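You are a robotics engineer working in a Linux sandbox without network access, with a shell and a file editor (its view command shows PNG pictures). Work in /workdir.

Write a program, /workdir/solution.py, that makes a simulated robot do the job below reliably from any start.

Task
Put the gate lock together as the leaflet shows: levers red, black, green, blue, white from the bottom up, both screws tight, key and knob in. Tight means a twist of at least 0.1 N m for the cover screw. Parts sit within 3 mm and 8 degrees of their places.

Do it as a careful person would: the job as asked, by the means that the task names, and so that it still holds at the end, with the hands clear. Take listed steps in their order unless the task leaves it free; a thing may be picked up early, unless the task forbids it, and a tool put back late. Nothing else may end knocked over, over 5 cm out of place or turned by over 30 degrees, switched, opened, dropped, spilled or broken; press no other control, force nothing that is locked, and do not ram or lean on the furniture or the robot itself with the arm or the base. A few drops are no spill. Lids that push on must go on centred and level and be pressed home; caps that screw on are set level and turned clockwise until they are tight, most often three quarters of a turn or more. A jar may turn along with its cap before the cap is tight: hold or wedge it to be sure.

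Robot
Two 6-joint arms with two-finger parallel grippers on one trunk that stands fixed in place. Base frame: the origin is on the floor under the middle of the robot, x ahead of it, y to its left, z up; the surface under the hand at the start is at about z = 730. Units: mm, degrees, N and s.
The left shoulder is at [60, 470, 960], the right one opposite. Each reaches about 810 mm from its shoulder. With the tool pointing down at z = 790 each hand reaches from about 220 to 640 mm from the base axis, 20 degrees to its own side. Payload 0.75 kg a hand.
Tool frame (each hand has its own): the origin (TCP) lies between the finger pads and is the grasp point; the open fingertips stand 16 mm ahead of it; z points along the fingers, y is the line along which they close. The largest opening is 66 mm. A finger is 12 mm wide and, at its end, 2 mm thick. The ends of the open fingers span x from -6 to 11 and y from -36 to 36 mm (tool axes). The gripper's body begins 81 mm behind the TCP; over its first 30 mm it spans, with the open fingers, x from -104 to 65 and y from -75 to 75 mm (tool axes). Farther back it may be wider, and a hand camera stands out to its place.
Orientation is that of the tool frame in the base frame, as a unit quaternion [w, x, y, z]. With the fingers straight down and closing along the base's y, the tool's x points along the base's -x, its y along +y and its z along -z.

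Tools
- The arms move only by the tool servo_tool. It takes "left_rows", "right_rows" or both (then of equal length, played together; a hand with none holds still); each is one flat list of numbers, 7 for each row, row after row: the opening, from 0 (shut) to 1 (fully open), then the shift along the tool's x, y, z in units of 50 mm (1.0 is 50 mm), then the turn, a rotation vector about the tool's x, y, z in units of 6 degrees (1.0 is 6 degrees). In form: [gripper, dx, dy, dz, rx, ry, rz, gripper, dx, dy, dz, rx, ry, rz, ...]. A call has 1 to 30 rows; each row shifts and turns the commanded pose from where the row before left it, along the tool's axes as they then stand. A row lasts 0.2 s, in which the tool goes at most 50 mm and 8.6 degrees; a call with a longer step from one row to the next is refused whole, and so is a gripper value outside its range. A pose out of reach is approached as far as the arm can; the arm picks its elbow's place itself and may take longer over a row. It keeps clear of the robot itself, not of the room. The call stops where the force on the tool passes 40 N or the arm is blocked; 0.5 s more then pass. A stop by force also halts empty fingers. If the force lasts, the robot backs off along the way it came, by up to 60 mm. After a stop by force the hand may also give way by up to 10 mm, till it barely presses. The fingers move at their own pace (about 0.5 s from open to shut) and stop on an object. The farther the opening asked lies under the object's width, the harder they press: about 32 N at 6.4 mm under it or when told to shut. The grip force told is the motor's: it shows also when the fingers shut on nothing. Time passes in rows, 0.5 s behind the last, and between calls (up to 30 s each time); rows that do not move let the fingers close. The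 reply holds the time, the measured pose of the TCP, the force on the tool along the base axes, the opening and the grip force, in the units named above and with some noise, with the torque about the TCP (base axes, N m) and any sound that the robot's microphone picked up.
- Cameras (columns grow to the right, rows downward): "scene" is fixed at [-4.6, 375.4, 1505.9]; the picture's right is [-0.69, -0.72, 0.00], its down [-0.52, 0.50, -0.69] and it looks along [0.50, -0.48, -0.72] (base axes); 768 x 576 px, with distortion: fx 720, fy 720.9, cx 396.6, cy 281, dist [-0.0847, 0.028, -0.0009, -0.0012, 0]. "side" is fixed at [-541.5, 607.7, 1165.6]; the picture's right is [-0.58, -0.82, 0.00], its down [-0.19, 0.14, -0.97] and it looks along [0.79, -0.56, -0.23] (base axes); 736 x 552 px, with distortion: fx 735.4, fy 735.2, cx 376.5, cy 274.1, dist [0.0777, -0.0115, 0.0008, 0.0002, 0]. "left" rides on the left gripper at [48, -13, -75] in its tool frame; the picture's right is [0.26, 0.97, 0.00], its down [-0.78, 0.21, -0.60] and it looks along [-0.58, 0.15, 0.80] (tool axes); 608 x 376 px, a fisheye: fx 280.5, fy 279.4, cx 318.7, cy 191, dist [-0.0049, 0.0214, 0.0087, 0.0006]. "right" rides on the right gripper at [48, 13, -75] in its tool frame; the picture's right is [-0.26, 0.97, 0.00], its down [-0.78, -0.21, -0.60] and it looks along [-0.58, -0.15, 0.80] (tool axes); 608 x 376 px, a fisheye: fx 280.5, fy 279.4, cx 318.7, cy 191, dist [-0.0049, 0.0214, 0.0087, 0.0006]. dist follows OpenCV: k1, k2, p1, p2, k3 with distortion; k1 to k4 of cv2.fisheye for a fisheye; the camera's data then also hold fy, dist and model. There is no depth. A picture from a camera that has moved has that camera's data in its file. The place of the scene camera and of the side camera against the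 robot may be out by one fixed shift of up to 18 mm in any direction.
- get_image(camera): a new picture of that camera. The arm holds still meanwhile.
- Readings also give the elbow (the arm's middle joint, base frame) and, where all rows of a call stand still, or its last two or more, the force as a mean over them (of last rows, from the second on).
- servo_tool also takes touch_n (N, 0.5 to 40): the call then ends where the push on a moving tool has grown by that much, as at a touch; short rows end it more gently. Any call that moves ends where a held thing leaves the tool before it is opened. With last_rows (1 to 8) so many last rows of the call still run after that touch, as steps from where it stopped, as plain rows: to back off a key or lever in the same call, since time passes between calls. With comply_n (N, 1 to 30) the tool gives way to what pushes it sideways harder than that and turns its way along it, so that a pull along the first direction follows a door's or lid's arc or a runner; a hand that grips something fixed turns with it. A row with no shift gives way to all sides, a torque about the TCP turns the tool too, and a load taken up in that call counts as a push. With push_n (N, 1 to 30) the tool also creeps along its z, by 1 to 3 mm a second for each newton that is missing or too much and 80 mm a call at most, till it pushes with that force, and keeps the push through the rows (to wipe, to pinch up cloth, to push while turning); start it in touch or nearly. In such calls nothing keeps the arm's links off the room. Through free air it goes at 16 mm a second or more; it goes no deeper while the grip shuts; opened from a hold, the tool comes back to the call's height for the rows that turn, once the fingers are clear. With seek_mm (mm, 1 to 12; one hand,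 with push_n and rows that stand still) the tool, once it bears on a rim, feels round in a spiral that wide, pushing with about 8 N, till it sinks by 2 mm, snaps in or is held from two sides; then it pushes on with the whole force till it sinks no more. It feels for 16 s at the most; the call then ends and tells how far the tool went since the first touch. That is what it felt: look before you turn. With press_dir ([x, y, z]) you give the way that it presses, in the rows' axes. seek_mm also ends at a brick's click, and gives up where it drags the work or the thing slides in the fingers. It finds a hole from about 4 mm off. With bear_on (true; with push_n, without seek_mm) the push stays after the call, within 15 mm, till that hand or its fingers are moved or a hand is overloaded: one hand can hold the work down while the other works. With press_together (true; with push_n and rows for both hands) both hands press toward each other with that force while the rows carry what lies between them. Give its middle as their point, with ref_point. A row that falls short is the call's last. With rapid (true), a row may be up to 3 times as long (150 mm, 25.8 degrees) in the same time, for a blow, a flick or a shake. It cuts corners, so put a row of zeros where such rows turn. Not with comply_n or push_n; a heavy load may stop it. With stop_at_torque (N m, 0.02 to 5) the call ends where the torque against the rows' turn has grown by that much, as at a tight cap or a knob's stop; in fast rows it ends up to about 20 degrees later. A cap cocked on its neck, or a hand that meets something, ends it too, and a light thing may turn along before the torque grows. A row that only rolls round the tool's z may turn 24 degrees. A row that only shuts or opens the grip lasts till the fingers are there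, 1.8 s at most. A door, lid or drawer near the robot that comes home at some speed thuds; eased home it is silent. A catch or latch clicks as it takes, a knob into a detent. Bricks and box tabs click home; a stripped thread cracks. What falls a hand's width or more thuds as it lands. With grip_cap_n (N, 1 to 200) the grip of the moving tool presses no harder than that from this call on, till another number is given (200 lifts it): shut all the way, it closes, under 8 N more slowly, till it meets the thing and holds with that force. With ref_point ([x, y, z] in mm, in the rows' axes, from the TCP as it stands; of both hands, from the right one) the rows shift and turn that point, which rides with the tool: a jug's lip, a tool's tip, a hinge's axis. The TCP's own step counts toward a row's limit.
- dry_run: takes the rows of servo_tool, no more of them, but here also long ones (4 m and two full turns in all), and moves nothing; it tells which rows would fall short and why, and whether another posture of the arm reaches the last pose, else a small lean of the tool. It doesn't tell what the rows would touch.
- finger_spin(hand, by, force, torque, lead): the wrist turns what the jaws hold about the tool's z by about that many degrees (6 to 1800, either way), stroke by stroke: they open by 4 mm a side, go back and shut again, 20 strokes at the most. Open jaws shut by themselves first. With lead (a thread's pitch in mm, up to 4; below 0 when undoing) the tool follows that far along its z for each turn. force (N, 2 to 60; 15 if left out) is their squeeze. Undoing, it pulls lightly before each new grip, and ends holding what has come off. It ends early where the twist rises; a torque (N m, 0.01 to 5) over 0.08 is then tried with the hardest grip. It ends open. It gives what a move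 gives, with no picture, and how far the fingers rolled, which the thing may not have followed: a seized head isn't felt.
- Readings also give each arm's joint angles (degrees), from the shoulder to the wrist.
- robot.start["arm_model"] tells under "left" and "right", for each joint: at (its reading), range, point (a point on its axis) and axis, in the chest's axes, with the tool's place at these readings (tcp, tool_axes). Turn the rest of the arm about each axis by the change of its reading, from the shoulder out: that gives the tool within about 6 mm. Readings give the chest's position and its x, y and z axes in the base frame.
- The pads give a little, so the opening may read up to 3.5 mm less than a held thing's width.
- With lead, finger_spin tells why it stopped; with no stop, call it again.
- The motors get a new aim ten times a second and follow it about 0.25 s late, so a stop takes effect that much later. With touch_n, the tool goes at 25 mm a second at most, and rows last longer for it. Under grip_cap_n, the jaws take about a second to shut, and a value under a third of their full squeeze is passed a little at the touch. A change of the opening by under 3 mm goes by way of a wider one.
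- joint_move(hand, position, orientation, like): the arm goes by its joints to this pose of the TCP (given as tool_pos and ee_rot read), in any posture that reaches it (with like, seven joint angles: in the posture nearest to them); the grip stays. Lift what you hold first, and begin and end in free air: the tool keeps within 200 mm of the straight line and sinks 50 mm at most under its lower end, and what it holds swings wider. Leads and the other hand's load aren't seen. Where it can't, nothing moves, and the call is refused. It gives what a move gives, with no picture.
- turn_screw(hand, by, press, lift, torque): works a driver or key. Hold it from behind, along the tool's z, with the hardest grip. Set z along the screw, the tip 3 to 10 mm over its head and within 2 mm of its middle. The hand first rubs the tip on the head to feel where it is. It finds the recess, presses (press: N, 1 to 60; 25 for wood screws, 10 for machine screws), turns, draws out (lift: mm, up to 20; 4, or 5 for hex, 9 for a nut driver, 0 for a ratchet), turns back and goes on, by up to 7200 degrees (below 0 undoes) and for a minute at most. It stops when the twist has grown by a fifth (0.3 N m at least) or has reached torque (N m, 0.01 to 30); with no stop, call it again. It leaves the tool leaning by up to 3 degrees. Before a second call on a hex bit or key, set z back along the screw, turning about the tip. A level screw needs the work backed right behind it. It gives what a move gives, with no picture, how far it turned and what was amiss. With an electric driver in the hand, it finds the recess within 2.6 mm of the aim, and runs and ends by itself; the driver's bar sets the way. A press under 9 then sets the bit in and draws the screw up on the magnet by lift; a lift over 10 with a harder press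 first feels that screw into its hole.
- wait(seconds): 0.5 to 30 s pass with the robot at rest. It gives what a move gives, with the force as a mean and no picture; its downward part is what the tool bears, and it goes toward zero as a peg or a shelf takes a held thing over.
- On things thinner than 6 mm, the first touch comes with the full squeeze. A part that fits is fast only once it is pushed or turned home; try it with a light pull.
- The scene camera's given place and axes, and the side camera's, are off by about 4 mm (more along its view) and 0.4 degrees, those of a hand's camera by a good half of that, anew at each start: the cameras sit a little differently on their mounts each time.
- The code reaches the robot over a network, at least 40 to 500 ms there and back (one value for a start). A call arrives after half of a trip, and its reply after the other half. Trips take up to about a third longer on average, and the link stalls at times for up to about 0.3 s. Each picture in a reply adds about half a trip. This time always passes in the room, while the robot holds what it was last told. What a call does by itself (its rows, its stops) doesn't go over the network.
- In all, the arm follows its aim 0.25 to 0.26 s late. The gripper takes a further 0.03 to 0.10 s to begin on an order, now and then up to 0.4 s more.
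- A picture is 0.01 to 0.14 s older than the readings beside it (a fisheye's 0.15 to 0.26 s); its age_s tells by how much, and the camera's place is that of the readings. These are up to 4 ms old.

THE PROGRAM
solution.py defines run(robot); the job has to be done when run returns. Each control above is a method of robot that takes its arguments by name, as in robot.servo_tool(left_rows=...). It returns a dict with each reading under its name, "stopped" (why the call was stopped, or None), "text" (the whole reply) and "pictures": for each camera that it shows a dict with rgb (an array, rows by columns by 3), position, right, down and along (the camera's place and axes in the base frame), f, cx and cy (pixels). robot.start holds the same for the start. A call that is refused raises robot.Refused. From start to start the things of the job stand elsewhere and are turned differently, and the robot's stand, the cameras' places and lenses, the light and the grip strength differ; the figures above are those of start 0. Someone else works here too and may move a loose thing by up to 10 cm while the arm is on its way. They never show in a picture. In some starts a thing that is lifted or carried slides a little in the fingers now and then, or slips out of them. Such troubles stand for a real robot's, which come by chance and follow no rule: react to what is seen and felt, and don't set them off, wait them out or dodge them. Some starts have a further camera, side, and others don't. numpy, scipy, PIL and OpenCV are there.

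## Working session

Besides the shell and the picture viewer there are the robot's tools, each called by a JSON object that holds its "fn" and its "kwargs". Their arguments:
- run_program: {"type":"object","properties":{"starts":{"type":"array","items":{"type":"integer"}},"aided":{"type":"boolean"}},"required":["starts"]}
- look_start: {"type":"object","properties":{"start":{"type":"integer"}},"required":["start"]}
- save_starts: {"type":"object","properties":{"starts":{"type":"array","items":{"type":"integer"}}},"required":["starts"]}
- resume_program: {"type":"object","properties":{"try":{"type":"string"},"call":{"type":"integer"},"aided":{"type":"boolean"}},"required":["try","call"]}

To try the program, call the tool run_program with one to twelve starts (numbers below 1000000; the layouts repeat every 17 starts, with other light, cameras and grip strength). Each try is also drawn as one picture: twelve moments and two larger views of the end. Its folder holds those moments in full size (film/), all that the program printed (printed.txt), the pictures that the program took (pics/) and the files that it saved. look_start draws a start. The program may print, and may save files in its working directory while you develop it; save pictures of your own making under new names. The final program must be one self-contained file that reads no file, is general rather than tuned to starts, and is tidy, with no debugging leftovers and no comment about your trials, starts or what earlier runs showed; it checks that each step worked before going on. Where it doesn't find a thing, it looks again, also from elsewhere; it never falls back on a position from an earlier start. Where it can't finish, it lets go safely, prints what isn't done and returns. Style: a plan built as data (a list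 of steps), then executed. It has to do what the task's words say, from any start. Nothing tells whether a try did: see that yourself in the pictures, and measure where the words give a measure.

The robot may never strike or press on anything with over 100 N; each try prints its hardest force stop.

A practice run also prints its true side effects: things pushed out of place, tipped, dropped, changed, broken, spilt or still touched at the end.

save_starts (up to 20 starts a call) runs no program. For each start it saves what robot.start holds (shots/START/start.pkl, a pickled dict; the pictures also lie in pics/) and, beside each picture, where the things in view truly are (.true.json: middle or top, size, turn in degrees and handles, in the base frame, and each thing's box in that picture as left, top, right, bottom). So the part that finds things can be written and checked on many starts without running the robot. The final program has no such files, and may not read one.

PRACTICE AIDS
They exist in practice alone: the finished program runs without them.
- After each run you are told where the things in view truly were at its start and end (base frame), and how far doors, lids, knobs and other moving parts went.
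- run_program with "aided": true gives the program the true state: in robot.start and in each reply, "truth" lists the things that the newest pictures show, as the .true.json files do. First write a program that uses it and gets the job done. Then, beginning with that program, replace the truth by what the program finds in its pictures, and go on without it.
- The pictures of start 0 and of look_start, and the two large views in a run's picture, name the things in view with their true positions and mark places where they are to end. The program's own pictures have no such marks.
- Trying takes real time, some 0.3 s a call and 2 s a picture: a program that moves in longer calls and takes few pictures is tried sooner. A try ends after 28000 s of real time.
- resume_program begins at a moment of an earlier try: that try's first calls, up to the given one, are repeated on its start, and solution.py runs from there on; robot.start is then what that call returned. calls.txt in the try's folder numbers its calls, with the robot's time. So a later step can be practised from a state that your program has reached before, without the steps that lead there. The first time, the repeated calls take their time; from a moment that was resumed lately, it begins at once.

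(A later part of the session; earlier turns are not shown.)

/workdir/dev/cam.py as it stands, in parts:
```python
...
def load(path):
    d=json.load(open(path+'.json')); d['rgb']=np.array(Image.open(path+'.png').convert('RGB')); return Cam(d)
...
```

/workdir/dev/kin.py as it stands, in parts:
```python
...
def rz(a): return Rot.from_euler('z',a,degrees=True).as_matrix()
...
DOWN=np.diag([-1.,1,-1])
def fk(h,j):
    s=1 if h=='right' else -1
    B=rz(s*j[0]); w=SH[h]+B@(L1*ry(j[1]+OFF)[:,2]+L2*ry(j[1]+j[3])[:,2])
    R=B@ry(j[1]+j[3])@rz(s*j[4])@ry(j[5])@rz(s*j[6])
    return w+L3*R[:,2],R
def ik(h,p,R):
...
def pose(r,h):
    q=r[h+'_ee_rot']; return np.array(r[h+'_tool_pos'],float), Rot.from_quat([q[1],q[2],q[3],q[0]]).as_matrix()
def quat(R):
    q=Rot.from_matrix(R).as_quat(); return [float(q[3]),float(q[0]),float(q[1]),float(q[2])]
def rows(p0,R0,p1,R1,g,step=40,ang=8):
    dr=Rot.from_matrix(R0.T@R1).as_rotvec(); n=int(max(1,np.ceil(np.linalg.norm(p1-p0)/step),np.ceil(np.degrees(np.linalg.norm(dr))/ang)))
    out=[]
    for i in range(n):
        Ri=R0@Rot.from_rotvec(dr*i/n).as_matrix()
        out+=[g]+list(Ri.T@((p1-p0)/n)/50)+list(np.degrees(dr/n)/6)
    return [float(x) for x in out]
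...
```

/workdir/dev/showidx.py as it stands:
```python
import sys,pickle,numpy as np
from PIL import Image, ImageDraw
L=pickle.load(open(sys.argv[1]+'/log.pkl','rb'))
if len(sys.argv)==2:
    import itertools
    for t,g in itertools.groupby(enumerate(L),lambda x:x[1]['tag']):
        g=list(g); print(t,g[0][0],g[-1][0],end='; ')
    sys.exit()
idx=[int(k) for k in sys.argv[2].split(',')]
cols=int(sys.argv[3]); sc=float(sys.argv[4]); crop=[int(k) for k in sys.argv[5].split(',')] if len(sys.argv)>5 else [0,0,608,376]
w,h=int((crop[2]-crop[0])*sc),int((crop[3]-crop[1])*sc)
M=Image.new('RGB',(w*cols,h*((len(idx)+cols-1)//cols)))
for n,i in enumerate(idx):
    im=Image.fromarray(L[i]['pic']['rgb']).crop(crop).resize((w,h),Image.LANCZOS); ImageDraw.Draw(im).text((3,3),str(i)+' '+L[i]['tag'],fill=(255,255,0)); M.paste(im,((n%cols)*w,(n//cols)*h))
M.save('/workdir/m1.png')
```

{"fn": "run_program", "kwargs": {"starts": [2,4], "aided": true}}

```text
start 2: the program ran to its end; ended at 98 s after 91 calls; force stops 0; side effects: none; picture: runs/005_start2/film.png
truly, at the start (base frame, mm): lock case middle [452.0, -247.0, 748.0], turned -85.0 degrees; dead bolt middle [414.0, -476.0, 742.0], turned -87.0 degrees; brass ward ring middle [482.0, -25.0, 734.0], turned 95.0 degrees; red-marked lock lever middle [499.0, 45.0, 746.0], turned -92.0 degrees; black-marked lock lever middle [345.0, 51.0, 746.0], turned -92.0 degrees; green-marked lock lever middle [552.0, 43.0, 746.0], turned -92.0 degrees; blue-marked lock lever middle [396.0, 49.0, 746.0], turned -92.0 degrees; white-marked lock lever middle [446.0, 47.0, 746.0], turned -92.0 degrees; bevelled latch middle [331.0, -428.0, 742.0], turned -70.0 degrees; brass follower middle [580.0, 161.0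, 743.0], turned 154.0 degrees; lock cover plate middle [541.0, -464.0, 751.0], turned 89.0 degrees; gate key middle [575.0, -180.0, 779.0], turned -90.0 degrees; brass door knob middle [469.0, -94.0, 767.0], turned 91.0 degrees; cover screw middle [300.0, 173.0, 742.0], turned -153.0 degrees; cover screw middle [652.0, -315.0, 742.0], turned -19.0 degrees; cross screwdriver middle [319.0, -235.0, 745.0], turned -99.0 degrees
truly, at the end (base frame, mm): lock case middle [452.0, -247.0, 748.0], turned -85.0 degrees; dead bolt middle [414.0, -476.0, 742.0], turned -87.0 degrees; brass ward ring middle [482.0, -25.0, 734.0], turned 95.0 degrees; red-marked lock lever middle [499.0, 45.0, 746.0], turned -92.0 degrees; black-marked lock lever middle [345.0, 51.0, 746.0], turned -92.0 degrees; green-marked lock lever middle [552.0, 43.0, 746.0], turned -92.0 degrees; blue-marked lock lever middle [396.0, 49.0, 746.0], turned -92.0 degrees; white-marked lock lever middle [446.0, 47.0, 746.0], turned -92.0 degrees; bevelled latch middle [331.0, -428.0, 742.0], turned -70.0 degrees; brass follower middle [580.0, 161.0, 743.0], turned 154.0 degrees; lock cover plate middle [541.0, -464.0, 751.0], turned 89.0 degrees; gate key middle [575.0, -180.0, 779.0], turned -90.0 degrees; brass door knob middle [469.0, -94.0, 767.0], turned 91.0 degrees; cover screw middle [300.0, 173.0, 742.0], turned -153.0 degrees; cover screw middle [652.0, -315.0, 742.0], turned -19.0 degrees; key block middle [575.0, -230.0, 745.0], turned -90.0 degrees
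  0.6 -0.1] [ 0.  -0.1 -0.1] [-0.4, -0.3, 0.6] 57.2
(0, 0, 3) (0, 0, 0) 0 -> [0. 0. 0.] [0. 0. 0.] [-1.2, -0.2, 0.2] 58.2
(0, 0, -3) (0, 0, 0) 0 -> [-0.2  0.4 -0.1] [0. 0. 0.] [-0.7, -1.4, -0.1] 59.8
(0, 0, 5) (0, 0, 0) 0 -> [-0.8 -0.6 -0.2] [-0.1  0.2 -0. ] [-0.4, -0.5, -0.3] 61.4
(0, 0, 0) (0, 0, 1) 0 -> [0.1 0.  0.2] [-0.1 -0.   0.8] [1.1, 0.8, 0.3] 63.0
(0, 0, 0) (0, 0, 1) 0 -> [-0.3  0.9 -0.3] [-0.1 -0.   1.4] [0.9, 0.6, 0.0] 64.2
(0, 0, 0) (0, 0, 1) 0 -> [ 0.2 -0.3  0. ] [0.  0.  0.8] [2.1, -0.4, 0.6] 65.2
(0, 0, 0) (0, 0, -1) 0 -> [ 0.1 -0.6  0. ] [-0.1 -0.  -0.5] [-0.1, 0.1, -0.3] 66.3
(0, 0, 0) (0, 0, -1) 0 -> [ 0.5 -0.4  0.1] [ 0.1 -0.1 -1.3] [0.5, 0.5, 0.4] 67.4
(0, 0, 0) (0, 0, -1) 0 -> [-0.9 -0.1  0. ] [-0.   0.2 -0.8] [-1.8, -1.2, 0.0] 68.4
(0, 0, 0) (0, 0, -1) 0 -> [0.6 0.  0.2] [ 0.1 -0.2 -1.4] [-1.3, 0.2, -0.2] 69.5
(0, 0, 0) (1, 0, 0) 0 -> [0.3 1.8 0.2] [ 0.7 -0.   0.1] [2.1, 1.5, -0.7] 70.5
(0, 0, 0) (1, 0, 0) 0 -> [ 0.  -0.4 -1.9] [1.  0.1 0.4] [2.6, 2.0, -0.2] 71.6
(0, 0, 0) (1, 0, 0) 0 -> [-0.2  0.2 -1. ] [ 1.   0.3 -0.1] [2.0, 1.1, -2.0] 72.7
(0, 0, 0) (-1, 0, 0) 0 -> [ 0.1 -1.8 -0.4] [-0.6 -0.2 -0.2] [0.7, 0.8, -0.1] 73.7
(0, 0, 0) (-1, 0, 0) 0 -> [-1.5 -0.9  0.2] [-1.2  0.  -0.2] [-0.3, -0.5, 0.4] 74.8
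(0, 0, 0) (-1, 0, 0) 0 -> [-0.5  0.6  0.7] [-0.8 -0.2  0. ] [-2.1, -0.5, -1.1] 75.9
(0, 0, 0) (-1, 0, 0) 0 -> [1.8 0.8 5. ] [-0.8  0.  -0.1] [-3.4, -1.8, 0.5] 76.9
wait [0.5 0.3 0.2]
(0, 0, 0) (0, 0, 0) 0 -> [-0.3 -0.1 -0.1] [0. 0. 0.] [-1.6, -1.0, -0.3] 81.8
(0, 0, 20) (0, 0, 0) 0 -> [-3.5 -2.6  7.4] [-0.9  1.3 -0.1] [0.2, 0.0, -2.1] 82.9
(0, 0, 0) (0, 0, 0) 0 -> [0.2 0.2 0.7] [-0.  -0.1  0. ] [0.8, 0.0, -2.3] 84.4
(0, 0, 20) (0, 0, 0) 0 -> [ 0.3  0.2 20.2] [ 0.   0.1 -0. ] [0.8, 0.6, -1.7] 85.5
(0, 0, 0) (0, 0, 0) 0 -> [0.3 0.1 0.7] [-0.  -0.1  0. ] [0.1, 0.3, -2.6] 87.0
(0, 0, -20) (0, 0, 0) 0 -> [ 5.   3.1 -3.6] [ 1.  -1.5  0.2] [0.7, 0.6, 0.2] 88.1
(0, 0, 0) (0, 0, 0) 0 -> [-0.5 -0.4 -1.5] [-0.  -0.1  0.1] [1.0, 0.5, 0.3] 89.7
(0, 0, -20) (0, 0, 0) 0 -> [  1.1   0.1 -18.2] [ 0.  -0.2 -0.2] [0.2, -0.9, 0.1] 90.8
(0, 0, 0) (0, 0, 0) 0 -> [-0.1 -0.1 -0.4] [0. 0. 0.] [-0.2, 0.0, 0.9] 92.4
(20, 0, 0) (0, 0, 0) 0 -> [15.7 -1.9 -4.9] [-0.4  0.2  0.1] [-2.3, -0.7, 0.0] 93.4
(0, 0, 0) (0, 0, 0) 0 -> [ 0.4  0.2 -0.2] [0. 0. 0.] [-2.3, -1.3, 0.5] 95.0
(-20, 0, 0) (0, 0, 0) 0 -> [-19.9  -0.5 -10.3] [-0.3  1.3 -0. ] [3.0, 1.2, -1.2] 96.1
(0, 0, 0) (0, 0, 0) 0 -> [-0.5 -0.2  0.1] [-0.  -0.1  0. ] [2.7, 1.0, -1.1] 97.7
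real 109.23619484901428

start 4: the program ran to its end; ended at 138 s after 102 calls; force stops 0; side effects: none; picture: runs/005_start4/film.png
truly, at the start (base frame, mm): lock case middle [442.0, -16.0, 748.0], turned -85.0 degrees; dead bolt middle [363.0, -167.0, 742.0], turned 177.0 degrees; brass ward ring middle [556.0, 271.0, 734.0], turned -39.0 degrees; red-marked lock lever middle [445.0, 219.0, 746.0], turned -91.0 degrees; black-marked lock lever middle [292.0, 221.0, 746.0], turned -91.0 degrees; green-marked lock lever middle [498.0, 218.0, 746.0], turned -91.0 degrees; blue-marked lock lever middle [343.0, 220.0, 746.0], turned -91.0 degrees; white-marked lock lever middle [393.0, 219.0, 746.0], turned -91.0 degrees; bevelled latch middle [366.0, -352.0, 742.0], turned 124.0 degrees; brass follower middle [493.0, 140.0, 743.0], turned 26.0 degrees; lock cover plate middle [515.0, -363.0, 747.0], turned -90.0 degrees; gate key middle [593.0, 30.0, 779.0], turned -84.0 degrees; brass door knob middle [615.0, -136.0, 767.0], turned -107.0 degrees; cover screw middle [362.0, 123.0, 742.0], turned -18.0 degrees; cover screw middle [543.0, 324.0, 742.0], turned -88.0 degrees; lever rest middle [393.0, 220.0, 737.0], turned -91.0 degrees
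truly, at the end (base frame, mm): lock case middle [442.0, -16.0, 748.0], turned -85.0 degrees; dead bolt middle [363.0, -167.0, 742.0], turned 177.0 degrees; brass ward ring middle [556.0, 271.0, 734.0], turned -39.0 degrees; red-marked lock lever middle [445.0, 219.0, 746.0], turned -91.0 degrees; black-marked lock lever middle [292.0, 221.0, 746.0], turned -91.0 degrees; green-marked lock lever middle [498.0, 218.0, 746.0], turned -91.0 degrees; blue-marked lock lever middle [343.0, 220.0, 746.0], turned -91.0 degrees; white-marked lock lever middle [393.0, 219.0, 746.0], turned -91.0 degrees; bevelled latch middle [366.0, -352.0, 742.0], turned 124.0 degrees; brass follower middle [493.0, 140.0, 743.0], turned 26.0 degrees; lock cover plate middle [515.0, -363.0, 747.0], turned -90.0 degrees; gate key middle [593.0, 30.0, 779.0], turned -84.0 degrees; brass door knob middle [615.0, -136.0, 767.0], turned -107.0 degrees; cover screw middle [362.0, 123.0, 742.0], turned -18.0 degrees; cover screw middle [543.0, 324.0, 742.0], turned -88.0 degrees; cross screwdriver middle [320.0, -9.0, 745.0], turned -82.0 degrees
left err [ 3.5 -0.  15.2] [-0.4 -1.2 -0.1] None [-1.5, 2.1, 0.5] [32.1, 41.3, 0.0, 78.0, -11.7, 56.7, 76.2]
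left err [ 3.4  2.6 14.2] [-0.4 -1.3 -0.1] None [0.2, 0.4, 0.9] [11.1, 31.4, 0.0, 102.6, 37.5, 21.2, 121.8]
left err [ 6.  -2.2 14. ] [-0.8 -0.9  0.2] None [0.4, -0.6, 1.8] [34.7, 28.0, 0.0, 109.2, -40.6, 17.9, -120.2]
left err [-0.9 -1.6 12.5] [-0.8 -0.3 -0. ] None [-2.7, 1.5, -0.3] [37.9, 26.3, 0.0, 87.6, -15.8, 38.2, -149.2]
left err [ -2.1   0.3 -12.6] [ 0.8  0.8 -0. ] None [3.0, -2.3, -2.0] [29.0, 42.2, 0.0, 81.2, 11.0, 54.5, -74.6]
left err [ -3.7   1.3 -14.6] [0.6 1.7 0.2] None [3.1, -2.0, -1.2] [32.7, 40.4, 0.0, 90.8, 29.2, 25.8, 131.9]
left err [ -5.   -0.3 -16.5] [ 1.2  0.8 -0.7] None [3.8, -4.2, -1.4] [47.9, 51.5, 0.0, 64.1, 18.8, 39.6, 143.6]
real 180.08092164993286
```

```bash
cd /workdir; ls runs; cat runs/*5_start2/printed.txt | head -60
```

```text
002_start0
003_start0
004_start2
005_start2
005_start4
(0, 0, 0) (0, 0, 0) 0 -> [-0.2 -0.1 -0.5] [0. 0. 0.] [0.5, -0.2, 1.1] 9.2
(0, 0, 0) (0, 0, 0) 5 -> [-0.3  0.  -0.3] [0.  0.1 0. ] [1.1, 0.1, 0.2] 11.3
(0, 0, 0) (0, 0, 0) 0 -> [ 0.  -0.1 -0.2] [-0.1  0.  -0. ] [-0.9, 0.1, 1.2] 12.3
(1, 0, 0) (0, 0, 0) 0 -> [ 0.1 -0.4 -0.2] [-0.  -0.   0.1] [-1.4, -1.6, 0.9] 13.4
(1, 0, 0) (0, 0, 0) 0 -> [ 0.4 -0.8 -1.5] [-0.1  0.1 -0. ] [-2.0, -1.0, 0.5] 14.5
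(1, 0, 0) (0, 0, 0) 0 -> [ 0.8  0.6 -0.3] [0. 0. 0.] [-2.4, -1.6, -0.5] 15.6
(1, 0, 0) (0, 0, 0) 0 -> [ 0.5 -0.9 -0.3] [0. 0. 0.] [-3.1, -1.7, 0.1] 16.6
(-1, 0, 0) (0, 0, 0) 0 -> [0.2 0.  0.1] [0. 0. 0.] [-2.4, -1.1, 0.2] 17.7
(-1, 0, 0) (0, 0, 0) 0 -> [0.1 0.1 0. ] [0. 0. 0.] [0.3, -0.5, 0.5] 18.8
(-1, 0, 0) (0, 0, 0) 0 -> [ 0.  -0.1 -0.1] [0. 0. 0.] [1.3, 0.1, -0.1] 19.8
(-1, 0, 0) (0, 0, 0) 0 -> [-2.9 -1.2 -2.8] [-0.1  0.4 -0. ] [2.4, 1.6, 0.0] 20.9
(-1, 0, 0) (0, 0, 0) 0 -> [-0.1  0.  -0.1] [0. 0. 0.] [1.7, 1.4, 0.1] 22.0
(-1, 0, 0) (0, 0, 0) 0 -> [-0.1 -0.1  0. ] [0. 0. 0.] [1.4, 1.2, 0.8] 23.0
(-1, 0, 0) (0, 0, 0) 0 -> [-2.9 -0.9 -2.1] [-0.1  0.3 -0.1] [2.1, 1.3, -0.3] 24.1
(3, 0, 0) (0, 0, 0) 0 -> [0.4 0.2 0.3] [-0.  -0.1 -0. ] [-0.4, -0.5, -0.8] 25.1
(-3, 0, 0) (0, 0, 0) 0 -> [0.8 0.5 0.4] [ 0.1 -0.1  0. ] [2.4, 0.9, -0.4] 26.8
(5, 0, 0) (0, 0, 0) 0 -> [2.  1.1 2. ] [ 0.1 -0.4  0.1] [-1.8, -0.5, 0.7] 28.4
(0, 1, 0) (0, 0, 0) 0 -> [0.4 0.1 0.8] [0. 0. 0.] [-2.6, -1.4, 0.3] 30.0
(0, 1, 0) (0, 0, 0) 0 -> [0.2 0.1 0.1] [0. 0. 0.] [-1.9, -1.1, 0.8] 31.0
(0, 1, 0) (0, 0, 0) 0 -> [0.9 0.4 0.6] [ 0.   0.  -0.1] [-2.4, -1.8, -0.9] 32.1
(0, 1, 0) (0, 0, 0) 0 -> [0.6 2.1 1.3] [-0.  -0.1 -0. ] [-2.0, -1.8, 1.1] 33.3
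(0, -1, 0) (0, 0, 0) 0 -> [0.1 0.1 0.1] [0. 0. 0.] [-2.3, -0.9, 1.1] 34.4
(0, -1, 0) (0, 0, 0) 0 -> [ 0.1  0.  -0.1] [0. 0. 0.] [0.0, 0.3, -0.1] 35.4
(0, -1, 0) (0, 0, 0) 0 -> [-0.1 -0.4 -0.3] [ 0.1 -0.   0.1] [0.7, 1.3, 0.2] 36.5
(0, -1, 0) (0, 0, 0) 0 -> [ 0.4 -1.3 -0.4] [0. 0. 0.] [-0.3, -0.5, 0.7] 37.6
(0, -1, 0) (0, 0, 0) 0 -> [-0.1 -0.8 -0.2] [0. 0. 0.] [0.6, 0.9, 0.2] 38.6
(0, -1, 0) (0, 0, 0) 0 -> [-0.3 -0.8 -0.6] [-0.1  0.1 -0. ] [1.9, 0.8, 0.5] 39.7
(0, -1, 0) (0, 0, 0) 0 -> [ 0.6 -2.  -0.1] [-0.1  0.  -0. ] [1.6, 1.0, 0.7] 40.8
(0, 3, 0) (0, 0, 0) 0 -> [-0.1 -0.1 -0.1] [0. 0. 0.] [-0.9, -0.3, -0.3] 41.8
(0, -3, 0) (0, 0, 0) 0 -> [0.  0.1 0. ] [0. 0. 0.] [1.1, 0.7, 0.2] 43.4
(0, 5, 0) (0, 0, 0) 0 -> [-1.4  3.   0. ] [ 0.1 -0.   0.1] [-1.1, -1.6, -0.4] 45.0
(0, 0, 1) (0, 0, 0) 0 -> [-0.1  0.2  0.1] [ 0.   0.  -0.1] [-0.3, -0.1, 0.4] 46.6
(0, 0, 1) (0, 0, 0) 0 -> [-0.4 -0.4  0.1] [-0.1  0.1 -0. ] [-2.3, -0.4, 0.4] 47.6
(0, 0, 1) (0, 0, 0) 0 -> [-0.1 -0.1  0.2] [ 0.   0.1 -0.1] [-2.2, -0.8, -0.7] 48.7
(0, 0, 1) (0, 0, 0) 0 -> [0.2 0.1 0.2] [0. 0. 0.] [-0.5, -0.1, -0.9] 49.8
(0, 0, -1) (0, 0, 0) 0 -> [0.  0.  0.1] [0. 0. 0.] [0.1, -0.6, -1.0] 50.8
(0, 0, -1) (0, 0, 0) 0 -> [0.1 0.1 0. ] [0. 0. 0.] [0.7, -0.2, -0.1] 51.9
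(0, 0, -1) (0, 0, 0) 0 -> [0.1 0.  0. ] [-0.  -0.1 -0. ] [0.2, 1.0, -0.3] 53.0
(0, 0, -1) (0, 0, 0) 0 -> [0.4 0.5 0. ] [-0.  -0.1 -0. ] [-0.3, -0.3, 0.7] 54.0
(0, 0, -1) (0, 0, 0) 0 -> [0.3 0.1 0. ] [ 0.1 -0.   0. ] [-0.4, -0.1, 0.8] 55.1
(0, 0, -1) (0, 0, 0) 0 -> [ 0.1  0.  -0.6] [-0.  -0.   0.1] [-2.0, -0.7, 1.2] 56.1
(0, 0, -1) (0, 0, 0) 0 -> [ 0.5  0.6 -0.1] [ 0.  -0.1 -0.1] [-0.4, -0.3, 0.6] 57.2
(0, 0, 3) (0, 0, 0) 0 -> [0. 0. 0.] [0. 0. 0.] [-1.2, -0.2, 0.2] 58.2
(0, 0, -3) (0, 0, 0) 0 -> [-0.2  0.4 -0.1] [0. 0. 0.] [-0.7, -1.4, -0.1] 59.8
(0, 0, 5) (0, 0, 0) 0 -> [-0.8 -0.6 -0.2] [-0.1  0.2 -0. ] [-0.4, -0.5, -0.3] 61.4
(0, 0, 0) (0, 0, 1) 0 -> [0.1 0.  0.2] [-0.1 -0.   0.8] [1.1, 0.8, 0.3] 63.0
(0, 0, 0) (0, 0, 1) 0 -> [-0.3  0.9 -0.3] [-0.1 -0.   1.4] [0.9, 0.6, 0.0] 64.2
(0, 0, 0) (0, 0, 1) 0 -> [ 0.2 -0.3  0. ] [0.  0.  0.8] [2.1, -0.4, 0.6] 65.2
(0, 0, 0) (0, 0, -1) 0 -> [ 0.1 -0.6  0. ] [-0.1 -0.  -0.5] [-0.1, 0.1, -0.3] 66.3
(0, 0, 0) (0, 0, -1) 0 -> [ 0.5 -0.4  0.1] [ 0.1 -0.1 -1.3] [0.5, 0.5, 0.4] 67.4
(0, 0, 0) (0, 0, -1) 0 -> [-0.9 -0.1  0. ] [-0.   0.2 -0.8] [-1.8, -1.2, 0.0] 68.4
(0, 0, 0) (0, 0, -1) 0 -> [0.6 0.  0.2] [ 0.1 -0.2 -1.4] [-1.3, 0.2, -0.2] 69.5
(0, 0, 0) (1, 0, 0) 0 -> [0.3 1.8 0.2] [ 0.7 -0.   0.1] [2.1, 1.5, -0.7] 70.5
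(0, 0, 0) (1, 0, 0) 0 -> [ 0.  -0.4 -1.9] [1.  0.1 0.4] [2.6, 2.0, -0.2] 71.6
(0, 0, 0) (1, 0, 0) 0 -> [-0.2  0.2 -1. ] [ 1.   0.3 -0.1] [2.0, 1.1, -2.0] 72.7
(0, 0, 0) (-1, 0, 0) 0 -> [ 0.1 -1.8 -0.4] [-0.6 -0.2 -0.2] [0.7, 0.8, -0.1] 73.7
(0, 0, 0) (-1, 0, 0) 0 -> [-1.5 -0.9  0.2] [-1.2  0.  -0.2] [-0.3, -0.5, 0.4] 74.8
(0, 0, 0) (-1, 0, 0) 0 -> [-0.5  0.6  0.7] [-0.8 -0.2  0. ] [-2.1, -0.5, -1.1] 75.9
(0, 0, 0) (-1, 0, 0) 0 -> [1.8 0.8 5. ] [-0.8  0.  -0.1] [-3.4, -1.8, 0.5] 76.9
wait [0.5 0.3 0.2]
```

```bash
cd /workdir; cat > solution.py <<'EOF'
import sys,time; sys.path.insert(0,'/workdir/dev')
from ex import *
H=('left','right')
def run(robot):
    log=[]; C={}
    def rec(r,tag):
        log.append(dict(tag=tag,t=r['time'],**{h:dict(cmd=C[h].copy(),q=ik(h,*pose(r,h))[0],j=np.array(r[h+'_joint angles']),f=r[h+'_force'],tq=r[h+'_wrist_torque']) for h in H if h in C}))
    def jm(h,p,R):
        r=robot.joint_move(hand=h,position=list(map(float,p)),orientation=quat(R)); C[h]=ik(h,np.array(p,float),R)[0]; print((pose(r,h)[0]-p).round(1),r['time']); return r
    def path(ds,tag):
        kw={}
        for h in H:
            rw=[]
            for d in ds:
                j=C[h]+d*np.array([1,1,0,-1 if h=='left' else 1,1,1,1]); rw+=rows(*fk(h,C[h]),*fk(h,j),1,1e9,1e9); C[h]=j
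            kw[h+'_rows']=rw
        rec(robot.servo_tool(**kw),tag)
    jm('left',[430,200,900],rz(-30)@DOWN); rec(jm('right',[450,-110,900],rz(30+120)@DOWN),'jm')
    for rep in range(2):
        for n in (2,8):
            path([3/n]*n,f'+3/{n}'); path([-3/n]*n,f'-3/{n}')
    path([1.5]*2,'+3/2'); path([0]*3,'0')
    for k in range(8): path([.1],'+.1')
    for k in range(3): path([.3],'+.3')
    for k in range(2): path([.6],'+.6')
    for k in range(14): path([-.2],'-.2')
    for a in (0.3,0.5,0.7,0.3): path([-a,a],f'pulse-{a}')
    for k in range(3): path([-.4,.3],'pulse-.4+.3')
    for k in range(2):
        path([1.5,-2.7,2.2,-1.8,1.5,-1.3,1.1,-.9,.7,-.5,.2],'dither'); path([1,1],'+2')
    pickle.dump(log,open('log.pkl','wb'))
EOF
```

```text
(no output)
```

{"fn": "run_program", "kwargs": {"starts": [2]}}

```text
start 2: the program crashed; ended at 61 s after 47 calls; force stops 0; side effects: none; picture: runs/006_start2/film.png
truly, at the start (base frame, mm): lock case middle [452.0, -247.0, 748.0], turned -85.0 degrees; dead bolt middle [414.0, -476.0, 742.0], turned -87.0 degrees; brass ward ring middle [482.0, -25.0, 734.0], turned 95.0 degrees; red-marked lock lever middle [499.0, 45.0, 746.0], turned -92.0 degrees; black-marked lock lever middle [345.0, 51.0, 746.0], turned -92.0 degrees; green-marked lock lever middle [552.0, 43.0, 746.0], turned -92.0 degrees; blue-marked lock lever middle [396.0, 49.0, 746.0], turned -92.0 degrees; white-marked lock lever middle [446.0, 47.0, 746.0], turned -92.0 degrees; bevelled latch middle [331.0, -428.0, 742.0], turned -70.0 degrees; brass follower middle [580.0, 161.0, 743.0], turned 154.0 degrees; lock cover plate middle [541.0, -464.0, 751.0], turned 89.0 degrees; gate key middle [575.0, -180.0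, 779.0], turned -90.0 degrees; brass door knob middle [469.0, -94.0, 767.0], turned 91.0 degrees; cover screw middle [300.0, 173.0, 742.0], turned -153.0 degrees; cover screw middle [652.0, -315.0, 742.0], turned -19.0 degrees; cross screwdriver middle [319.0, -235.0, 745.0], turned -99.0 degrees
truly, at the end (base frame, mm): lock case middle [452.0, -247.0, 748.0], turned -85.0 degrees; dead bolt middle [414.0, -476.0, 742.0], turned -87.0 degrees; brass ward ring middle [482.0, -25.0, 734.0], turned 95.0 degrees; red-marked lock lever middle [499.0, 45.0, 746.0], turned -92.0 degrees; black-marked lock lever middle [345.0, 51.0, 746.0], turned -92.0 degrees; green-marked lock lever middle [552.0, 43.0, 746.0], turned -92.0 degrees; blue-marked lock lever middle [396.0, 49.0, 746.0], turned -92.0 degrees; white-marked lock lever middle [446.0, 47.0, 746.0], turned -92.0 degrees; bevelled latch middle [331.0, -428.0, 742.0], turned -70.0 degrees; brass follower middle [580.0, 161.0, 743.0], turned 154.0 degrees; lock cover plate middle [541.0, -464.0, 751.0], turned 89.0 degrees; gate key middle [575.0, -180.0, 779.0], turned -90.0 degrees; brass door knob middle [469.0, -94.0, 767.0], turned 91.0 degrees; cover screw middle [300.0, 173.0, 742.0], turned -153.0 degrees; cover screw middle [652.0, -315.0, 742.0], turned -19.0 degrees; cross screwdriver middle [319.0, -235.0, 745.0], turned -99.0 degrees
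[-1.1  0.4 -1.4] 1.6
[-2.  -3.  -8.2] 4.5
Traceback (most recent call last):
  File "solution.py", line 30, in run
    path([1.5,-2.7,2.2,-1.8,1.5,-1.3,1.1,-.9,.7,-.5,.2],'dither'); path([1,1],'+2')
    ~~~~^^^^^^^^^^^^^^^^^^^^^^^^^^^^^^^^^^^^^^^^^^^^^^^^^^^^^^^^^
  File "solution.py", line 17, in path
    rec(robot.servo_tool(**kw),tag)
        ~~~~~~~~~~~~~~~~^^^^^^
Refused: row 2 steps farther than a row can; nothing moved
```

```bash
cd /workdir; python3 -c "
import pickle,numpy as np
np.set_printoptions(precision=2,suppress=True,linewidth=200,floatmode='fixed',sign=' ')
L=pickle.load(open('runs/006_start2/log.pkl','rb'));I=[0,1,3,4,5,6]
print(L[0]['left']['cmd'],L[0]['right']['cmd'])
for l in L: print(l['tag'].ljust(12),*[(l[h]['cmd']-l[h]['q'])[I] for h in('left','right')],l['right']['f'])
"
```

```text
Traceback (most recent call last):
  File "<string>", line 4, in <module>
    L=pickle.load(open('runs/006_start2/log.pkl','rb'));I=[0,1,3,4,5,6]
                  ~~~~^^^^^^^^^^^^^^^^^^^^^^^^^^^^^^^^
FileNotFoundError: [Errno 2] No such file or directory: 'runs/006_start2/log.pkl'
```

```bash
cd /workdir; python3 - <<'EOF'
s=open('solution.py').read()
s=s.replace("path([1.5,-2.7,2.2,-1.8,1.5,-1.3,1.1,-.9,.7,-.5,.2],'dither')","path([1.2,-2.1,1.7,-1.5,1.3,-1.1,.9,-.7,.5,-.2],'dither')")
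s=s.replace("        rec(robot.servo_tool(**kw),tag)\n","        rec(robot.servo_tool(**kw),tag); pickle.dump(log,open('log.pkl','wb'))\n")
open('solution.py','w').write(s)
EOF
```

```text
(no output)
```

{"fn": "run_program", "kwargs": {"starts": [2], "aided": true}}

```text
start 2: the program ran to its end; ended at 69 s after 50 calls; force stops 0; side effects: none; picture: runs/007_start2/film.png
truly, at the start (base frame, mm): lock case middle [452.0, -247.0, 748.0], turned -85.0 degrees; dead bolt middle [414.0, -476.0, 742.0], turned -87.0 degrees; brass ward ring middle [482.0, -25.0, 734.0], turned 95.0 degrees; red-marked lock lever middle [499.0, 45.0, 746.0], turned -92.0 degrees; black-marked lock lever middle [345.0, 51.0, 746.0], turned -92.0 degrees; green-marked lock lever middle [552.0, 43.0, 746.0], turned -92.0 degrees; blue-marked lock lever middle [396.0, 49.0, 746.0], turned -92.0 degrees; white-marked lock lever middle [446.0, 47.0, 746.0], turned -92.0 degrees; bevelled latch middle [331.0, -428.0, 742.0], turned -70.0 degrees; brass follower middle [580.0, 161.0, 743.0], turned 154.0 degrees; lock cover plate middle [541.0, -464.0, 751.0], turned 89.0 degrees; gate key middle [575.0, -180.0, 779.0], turned -90.0 degrees; brass door knob middle [469.0, -94.0, 767.0], turned 91.0 degrees; cover screw middle [300.0, 173.0, 742.0], turned -153.0 degrees; cover screw middle [652.0, -315.0, 742.0], turned -19.0 degrees; cross screwdriver middle [319.0, -235.0, 745.0], turned -99.0 degrees
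truly, at the end (base frame, mm): lock case middle [452.0, -247.0, 748.0], turned -85.0 degrees; dead bolt middle [414.0, -476.0, 742.0], turned -87.0 degrees; brass ward ring middle [482.0, -25.0, 734.0], turned 95.0 degrees; red-marked lock lever middle [499.0, 45.0, 746.0], turned -92.0 degrees; black-marked lock lever middle [345.0, 51.0, 746.0], turned -92.0 degrees; green-marked lock lever middle [552.0, 43.0, 746.0], turned -92.0 degrees; blue-marked lock lever middle [396.0, 49.0, 746.0], turned -92.0 degrees; white-marked lock lever middle [446.0, 47.0, 746.0], turned -92.0 degrees; bevelled latch middle [331.0, -428.0, 742.0], turned -70.0 degrees; brass follower middle [580.0, 161.0, 743.0], turned 154.0 degrees; lock cover plate middle [541.0, -464.0, 751.0], turned 89.0 degrees; gate key middle [575.0, -180.0, 779.0], turned -90.0 degrees; brass door knob middle [469.0, -94.0, 767.0], turned 91.0 degrees; cover screw middle [300.0, 173.0, 742.0], turned -153.0 degrees; cover screw middle [652.0, -315.0, 742.0], turned -19.0 degrees; cross screwdriver middle [319.0, -235.0, 745.0], turned -99.0 degrees
[-1.1  0.3 -1.8] 1.5
[-2.4 -3.3 -8.2] 4.5
```

```bash
cd /workdir; python3 -c "
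import pickle,numpy as np
np.set_printoptions(precision=2,suppress=True,linewidth=200,floatmode='fixed',sign=' ')
L=pickle.load(open('runs/007_start2/log.pkl','rb'));I=[0,1,3,4,5,6]
print(L[0]['left']['cmd'],L[0]['right']['cmd'])
for l in L: print(l['tag'].ljust(12),*[' '.join('%4d'%(100*x) for x in (l[h]['cmd']-l[h]['q'])[I])+' |' for h in('left','right')])
"
```

```text
[36.12 24.38  0.00 86.86 -0.00 68.76  6.12] [  42.71   39.14    0.00   61.43    0.00   79.43 -107.29]
jm            -11  -30  -12   16  -11  -52 |    6  -41  -85    6    9  -32 |
+3/2          -27  -23  -99   37   18  -14 |  -30   12  -62   30   55   -7 |
-3/2          -17 -189   27   -7  -44  -24 |   10 -213  -57  -18  -65  -12 |
+3/8           12  -39  -73   18   16   20 |   17  -40   15   20    7    4 |
-3/8            7 -175  -17  -24    4    7 |   -7 -201  -89   -2   -8  -34 |
+3/2          -23  -15 -116   31   41  -18 |   -1  -34   17   46    0   15 |
-3/2           -9 -179   12  -34  -41  -16 |   -6 -223  -55  -35  -53  -25 |
+3/8            1  -17 -116   44   38    1 |   20  -50   19    6   -7    0 |
-3/8            0 -183    2   -6  -25    3 |   -9 -210  -88  -17    3    3 |
+3/2          -11  -45  -52   59    9  -28 |  -11   -8  -43   44   61   19 |
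0              -8  -55  -40   43    1  -20 |  -11  -21  -36   39   52    9 |
+.1             1  -48  -46   53   10  -10 |    2  -51  -30    5   16    8 |
+.1             9  -48  -44    0   -4    7 |   12  -42  -21   15   28   18 |
+.1             4  -37  -56   18    2  -14 |   11  -35  -61   25   40   15 |
+.1            11  -42  -67    7   12  -10 |   -4  -33  -57   47   36   -2 |
+.1            20  -35  -77   16   26   -1 |    6  -42  -31   17   26   16 |
+.1            16  -41  -64   32   15    3 |    5  -30  -42   30   44   12 |
+.1            12  -29  -74   41   23   -1 |   -8  -58  -17   37    3  -12 |
+.1            16  -41  -78   24   22   15 |    5  -52   -6   39   11   14 |
+.3             7  -46  -64   32    4   23 |    7  -62    2   33  -16    6 |
+.3           -14  -29  -96   50   42  -29 |   24  -70    9   21   -7  -15 |
+.3            -3  -35  -98   57   41  -23 |   15  -58   19   18   11   -4 |
+.6            20  -29 -106   13   36   36 |   14  -34   -5   12   40    7 |
+.6            10  -26 -108   42   35    0 |   -3  -50   30   14   -6    4 |
-.2            -9  -48  -83   22   11   -9 |  -22  -72    4    0  -28  -15 |
-.2            -4  -73  -55  -10    7   -9 |  -15  -86  -28  -13  -17  -19 |
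-.2            -1  -89  -43  -22    0  -11 |  -20 -104  -15  -22  -31  -24 |
-.2           -13 -119   -8   -8  -41  -21 |  -23 -131   -8    2  -27  -38 |
-.2            -1 -130  -21  -13    5   22 |  -10 -145   -2  -19  -33  -33 |
-.2             2 -156   -1  -46  -16   30 |  -30 -171    6    7  -57  -18 |
-.2           -14 -173   -8  -13  -11    8 |  -27 -175  -27    8   -7  -14 |
-.2            -1 -190   10  -29  -36   19 |  -31 -207  -25    6  -18  -34 |
-.2           -20 -201   18    0  -35   10 |  -15 -207  -69  -10   25  -13 |
-.2           -16 -185   -1    1  -11   -5 |   -4 -222  -75  -29   19   -3 |
-.2           -10 -200   11  -15  -31    0 |  -18 -236  -71   -6   -7  -26 |
-.2             3 -199   10  -29  -16    1 |  -29 -210  -77    2   30  -41 |
-.2            -1 -203   14  -42  -28   -5 |  -15 -233  -49  -10  -10  -31 |
-.2           -18 -217   14  -14  -16  -27 |  -29 -241  -47   10  -15  -52 |
pulse-0.3      17 -180  -25   -7   20    7 |    9 -184  -46   19   43  -11 |
pulse-0.5      17 -165  -41   13   37    0 |   20 -191  -44   17    5  -15 |
pulse-0.7       5 -152  -40   40   26    0 |    0 -173   -9   19   21    1 |
pulse-0.3       6 -149  -41   35   12   -8 |    0 -170  -23   19   32    2 |
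pulse-.4+.3    -3 -158  -29   29   10  -19 |   -2 -193  -11   16    1   -2 |
pulse-.4+.3     3 -164  -19   10    1   -9 |    0 -184  -51    6   28   -9 |
pulse-.4+.3     7 -170  -15    2   -8    5 |    4 -186  -50    9    5   -8 |
dither          0 -158  -38   -2   -7   11 |   -3 -182  -14   18  -29   -9 |
+2             -8  -17 -106   28   44   -1 |    0  -31  -30   16   23  -19 |
dither         -1  -96  -67   -2   22    5 |    3  -73  -51   13   -6  -16 |
+2              4  -44  -76   29   23   21 |   13  -36  -12   17   23   24 |
```

```bash
cd /workdir; cat > solution.py <<'EOF'
import sys,time; sys.path.insert(0,'/workdir/dev')
from ex import *
H=('left','right')
def run(robot):
    log=[]; C={}
    def rec(r,tag):
        log.append(dict(tag=tag,t=r['time'],**{h:dict(cmd=C[h].copy(),p=pose(r,h),q=ik(h,*pose(r,h))[0],j=np.array(r[h+'_joint angles']),f=r[h+'_force'],tq=r[h+'_wrist_torque']) for h in H if h in C}))
        pickle.dump(log,open('log.pkl','wb'))
    def jm(h,p,R):
        r=robot.joint_move(hand=h,position=list(map(float,p)),orientation=quat(R)); C[h]=np.array(p,float); return r
    Rs={'left':rz(0)@DOWN,'right':rz(150)@DOWN}
    def path(ds,tag,hs=H,**kw):
        for h in hs:
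            rw=[]
            for d in ds:
                rw+=[1.,*map(float,Rs[h].T@np.array(d)/50),0,0,0]; C[h]=C[h]+d
            kw[h+'_rows']=rw
        rec(robot.servo_tool(**kw),tag)
    jm('left',[430,200,900],Rs['left']); rec(jm('right',[450,-110,900],Rs['right']),'jm')
    for k in range(5): path([(0,0,0)],'0')
    for k in range(7): path([(0,0,0.01*(-1)**k)],'tiny')
    for k in range(3): path([(0,0,0.01),(0,0,-.01)]*6,'tiny12')
    for k in range(4): path([(0,0,40)],'up'); path([(0,0,-10)]*4,'down4')
    for k in range(3): path([(0,0,40)],'up'); path([(0,0,-10)]*3+[(0,0,-1)]*10,'downslow')
    for k in range(3): path([(0,0,40)],'up'); path([(0,0,-10)]*4,'touch',touch_n=20)
    for k in range(3): path([(0,0,40)],'up'); path([(0,0,-10)]*4,'comply',hs=['right'],comply_n=30); C['left']=C['left']
EOF
```

```text
(no output)
```

{"fn": "run_program", "kwargs": {"starts": [2], "aided": true}}

```text
start 2: the program ran to its end; ended at 71 s after 43 calls; force stops 0; side effects: none; picture: runs/008_start2/film.png
truly, at the start (base frame, mm): lock case middle [452.0, -247.0, 748.0], turned -85.0 degrees; dead bolt middle [414.0, -476.0, 742.0], turned -87.0 degrees; brass ward ring middle [482.0, -25.0, 734.0], turned 95.0 degrees; red-marked lock lever middle [499.0, 45.0, 746.0], turned -92.0 degrees; black-marked lock lever middle [345.0, 51.0, 746.0], turned -92.0 degrees; green-marked lock lever middle [552.0, 43.0, 746.0], turned -92.0 degrees; blue-marked lock lever middle [396.0, 49.0, 746.0], turned -92.0 degrees; white-marked lock lever middle [446.0, 47.0, 746.0], turned -92.0 degrees; bevelled latch middle [331.0, -428.0, 742.0], turned -70.0 degrees; brass follower middle [580.0, 161.0, 743.0], turned 154.0 degrees; lock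 cover plate middle [541.0, -464.0, 751.0], turned 89.0 degrees; gate key middle [575.0, -180.0, 779.0], turned -90.0 degrees; brass door knob middle [469.0, -94.0, 767.0], turned 91.0 degrees; cover screw middle [300.0, 173.0, 742.0], turned -153.0 degrees; cover screw middle [652.0, -315.0, 742.0], turned -19.0 degrees; cross screwdriver middle [319.0, -235.0, 745.0], turned -99.0 degrees
truly, at the end (base frame, mm): lock case middle [452.0, -247.0, 748.0], turned -85.0 degrees; dead bolt middle [414.0, -476.0, 742.0], turned -87.0 degrees; brass ward ring middle [482.0, -25.0, 734.0], turned 95.0 degrees; red-marked lock lever middle [499.0, 45.0, 746.0], turned -92.0 degrees; black-marked lock lever middle [345.0, 51.0, 746.0], turned -92.0 degrees; green-marked lock lever middle [552.0, 43.0, 746.0], turned -92.0 degrees; blue-marked lock lever middle [396.0, 49.0, 746.0], turned -92.0 degrees; white-marked lock lever middle [446.0, 47.0, 746.0], turned -92.0 degrees; bevelled latch middle [331.0, -428.0, 742.0], turned -70.0 degrees; brass follower middle [580.0, 161.0, 743.0], turned 154.0 degrees; lock cover plate middle [541.0, -464.0, 751.0], turned 89.0 degrees; gate key middle [575.0, -180.0, 779.0], turned -90.0 degrees; brass door knob middle [469.0, -94.0, 767.0], turned 91.0 degrees; cover screw middle [300.0, 173.0, 742.0], turned -153.0 degrees; cover screw middle [652.0, -315.0, 742.0], turned -19.0 degrees; screw block middle [575.0, -70.0, 738.0], turned -90.0 degrees
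```

```bash
cd /workdir; python3 -c "
import pickle,numpy as np
L=pickle.load(open('runs/008_start2/log.pkl','rb'));I=[0,1,3,4,5,6]
for l in L:
  if l['tag']!='up': print(l['tag'].ljust(9),*[' '.join('%5.1f'%x for x in l[h]['p'][0]-l[h]['cmd'])+' |' for h in('left','right')],l['right']['j'][I],l['t'])
"
```

```text
jm         -1.3   1.1  -3.1 |  -2.1  -3.3  -8.0 | [ 4.260e+01  3.970e+01  6.200e+01 -1.000e-01  7.950e+01 -1.072e+02] 4.4
0          -1.4   1.1  -3.3 |  -2.0  -3.2  -8.0 | [ 4.260e+01  3.970e+01  6.200e+01 -1.000e-01  7.950e+01 -1.072e+02] 5.5
0          -1.5   1.2  -3.6 |  -2.0  -3.1  -8.0 | [ 4.260e+01  3.980e+01  6.190e+01 -1.000e-01  7.950e+01 -1.072e+02] 6.6
0          -1.5   1.3  -3.6 |  -1.9  -3.0  -7.9 | [ 4.270e+01  3.980e+01  6.190e+01 -1.000e-01  7.950e+01 -1.072e+02] 7.6
0          -1.6   1.4  -3.8 |  -1.8  -2.9  -7.9 | [ 4.270e+01  3.980e+01  6.190e+01 -1.000e-01  7.950e+01 -1.072e+02] 8.7
0          -1.6   1.4  -4.0 |  -1.8  -2.8  -8.0 | [ 4.270e+01  3.980e+01  6.180e+01 -1.000e-01  7.950e+01 -1.072e+02] 9.8
tiny       -1.7   1.5  -4.1 |  -1.7  -2.4  -7.9 | [ 4.270e+01  3.980e+01  6.180e+01 -1.000e-01  7.950e+01 -1.072e+02] 10.8
tiny       -1.8   1.6  -4.5 |  -1.7  -2.4  -7.9 | [ 4.270e+01  3.980e+01  6.180e+01 -1.000e-01  7.950e+01 -1.072e+02] 11.9
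tiny       -1.8   1.6  -4.7 |  -1.7  -2.3  -7.9 | [ 4.270e+01  3.990e+01  6.180e+01 -1.000e-01  7.950e+01 -1.072e+02] 13.0
tiny       -1.9   1.6  -4.8 |  -1.6  -2.3  -8.0 | [ 4.270e+01  3.990e+01  6.180e+01 -1.000e-01  7.950e+01 -1.072e+02] 14.1
tiny       -1.9   1.7  -4.9 |  -1.6  -2.2  -8.0 | [ 4.270e+01  3.990e+01  6.170e+01 -1.000e-01  7.950e+01 -1.072e+02] 15.1
tiny       -2.0   1.6  -5.1 |  -1.6  -2.2  -8.0 | [ 4.270e+01  3.990e+01  6.170e+01 -1.000e-01  7.950e+01 -1.072e+02] 16.2
tiny       -2.0   1.6  -5.2 |  -1.6  -2.1  -8.1 | [ 4.270e+01  3.990e+01  6.170e+01 -1.000e-01  7.950e+01 -1.072e+02] 17.2
tiny12     -2.2   1.7  -5.5 |  -1.5  -2.0  -8.3 | [ 4.270e+01  3.990e+01  6.170e+01 -1.000e-01  7.950e+01 -1.072e+02] 20.5
tiny12     -2.3   1.5  -5.8 |  -1.5  -1.9  -8.4 | [ 4.270e+01  4.000e+01  6.170e+01 -1.000e-01  7.950e+01 -1.072e+02] 23.7
tiny12     -2.4   1.5  -6.1 |  -1.4  -2.0  -8.8 | [ 4.270e+01  4.000e+01  6.160e+01 -1.000e-01  7.950e+01 -1.072e+02] 27.0
down4      -0.6   0.5  -2.3 |  -1.4  -1.8  -7.2 | [  42.7   40.    61.4   -0.2   79.8 -107.2] 29.7
down4      -1.0   0.6  -2.7 |  -0.9  -1.3  -5.1 | [ 4.270e+01  3.980e+01  6.130e+01 -1.000e-01  7.970e+01 -1.073e+02] 32.6
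down4      -2.4   1.3  -1.9 |  -0.3  -1.3  -4.3 | [ 4.270e+01  3.980e+01  6.110e+01 -1.000e-01  7.990e+01 -1.073e+02] 35.4
down4      -0.9   0.9  -1.9 |  -1.3  -2.2  -6.1 | [ 4.270e+01  3.980e+01  6.150e+01 -1.000e-01  7.980e+01 -1.073e+02] 38.1
downslow   -0.6   1.2  -1.9 |  -0.3  -1.1  -3.9 | [ 4.270e+01  3.970e+01  6.120e+01 -1.000e-01  7.980e+01 -1.073e+02] 42.6
downslow   -0.5   1.1  -1.6 |  -1.4  -2.1  -6.5 | [ 4.270e+01  3.980e+01  6.160e+01 -1.000e-01  7.970e+01 -1.073e+02] 47.3
downslow   -0.1   1.0  -1.7 |  -1.3  -1.7  -5.9 | [ 4.270e+01  3.980e+01  6.150e+01 -1.000e-01  7.970e+01 -1.073e+02] 51.9
touch      -0.6   1.3  -3.6 |  -1.0  -1.5  -4.5 | [ 4.270e+01  3.980e+01  6.130e+01 -1.000e-01  7.990e+01 -1.073e+02] 55.4
touch      -1.0   1.6  -2.0 |  -0.8  -1.2  -5.3 | [ 4.270e+01  3.970e+01  6.140e+01 -1.000e-01  7.950e+01 -1.073e+02] 59.0
touch       0.3   0.5  -2.1 |  -0.6  -1.1  -4.7 | [ 4.270e+01  3.970e+01  6.130e+01 -1.000e-01  7.970e+01 -1.073e+02] 62.5
comply     -3.1   1.7 -19.6 |   0.5  -0.1  -3.6 | [ 4.270e+01  4.000e+01  6.060e+01 -1.000e-01  8.010e+01 -1.073e+02] 65.2
comply     -2.0  -0.2 -21.1 |   0.8   0.6  -3.7 | [ 4.270e+01  4.020e+01  6.030e+01 -1.000e-01  8.020e+01 -1.073e+02] 68.0
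comply     -0.6  -1.3 -19.4 |   1.2   0.0  -3.6 | [ 4.270e+01  4.020e+01  6.040e+01 -1.000e-01  8.020e+01 -1.074e+02] 70.7
```

```bash
cd /workdir; python3 dev/showidx.py runs/005_start4; python3 dev/showidx.py runs/005_start4 1,3,4,5,10,13,14,15,37,39,40,41,42,43,44 5 3.2 262,120,378,236
```

```text
ring 0 7; screw 8 15; leverA 16 23; leverB 24 31; follower 32 40; case 41 46; 
```

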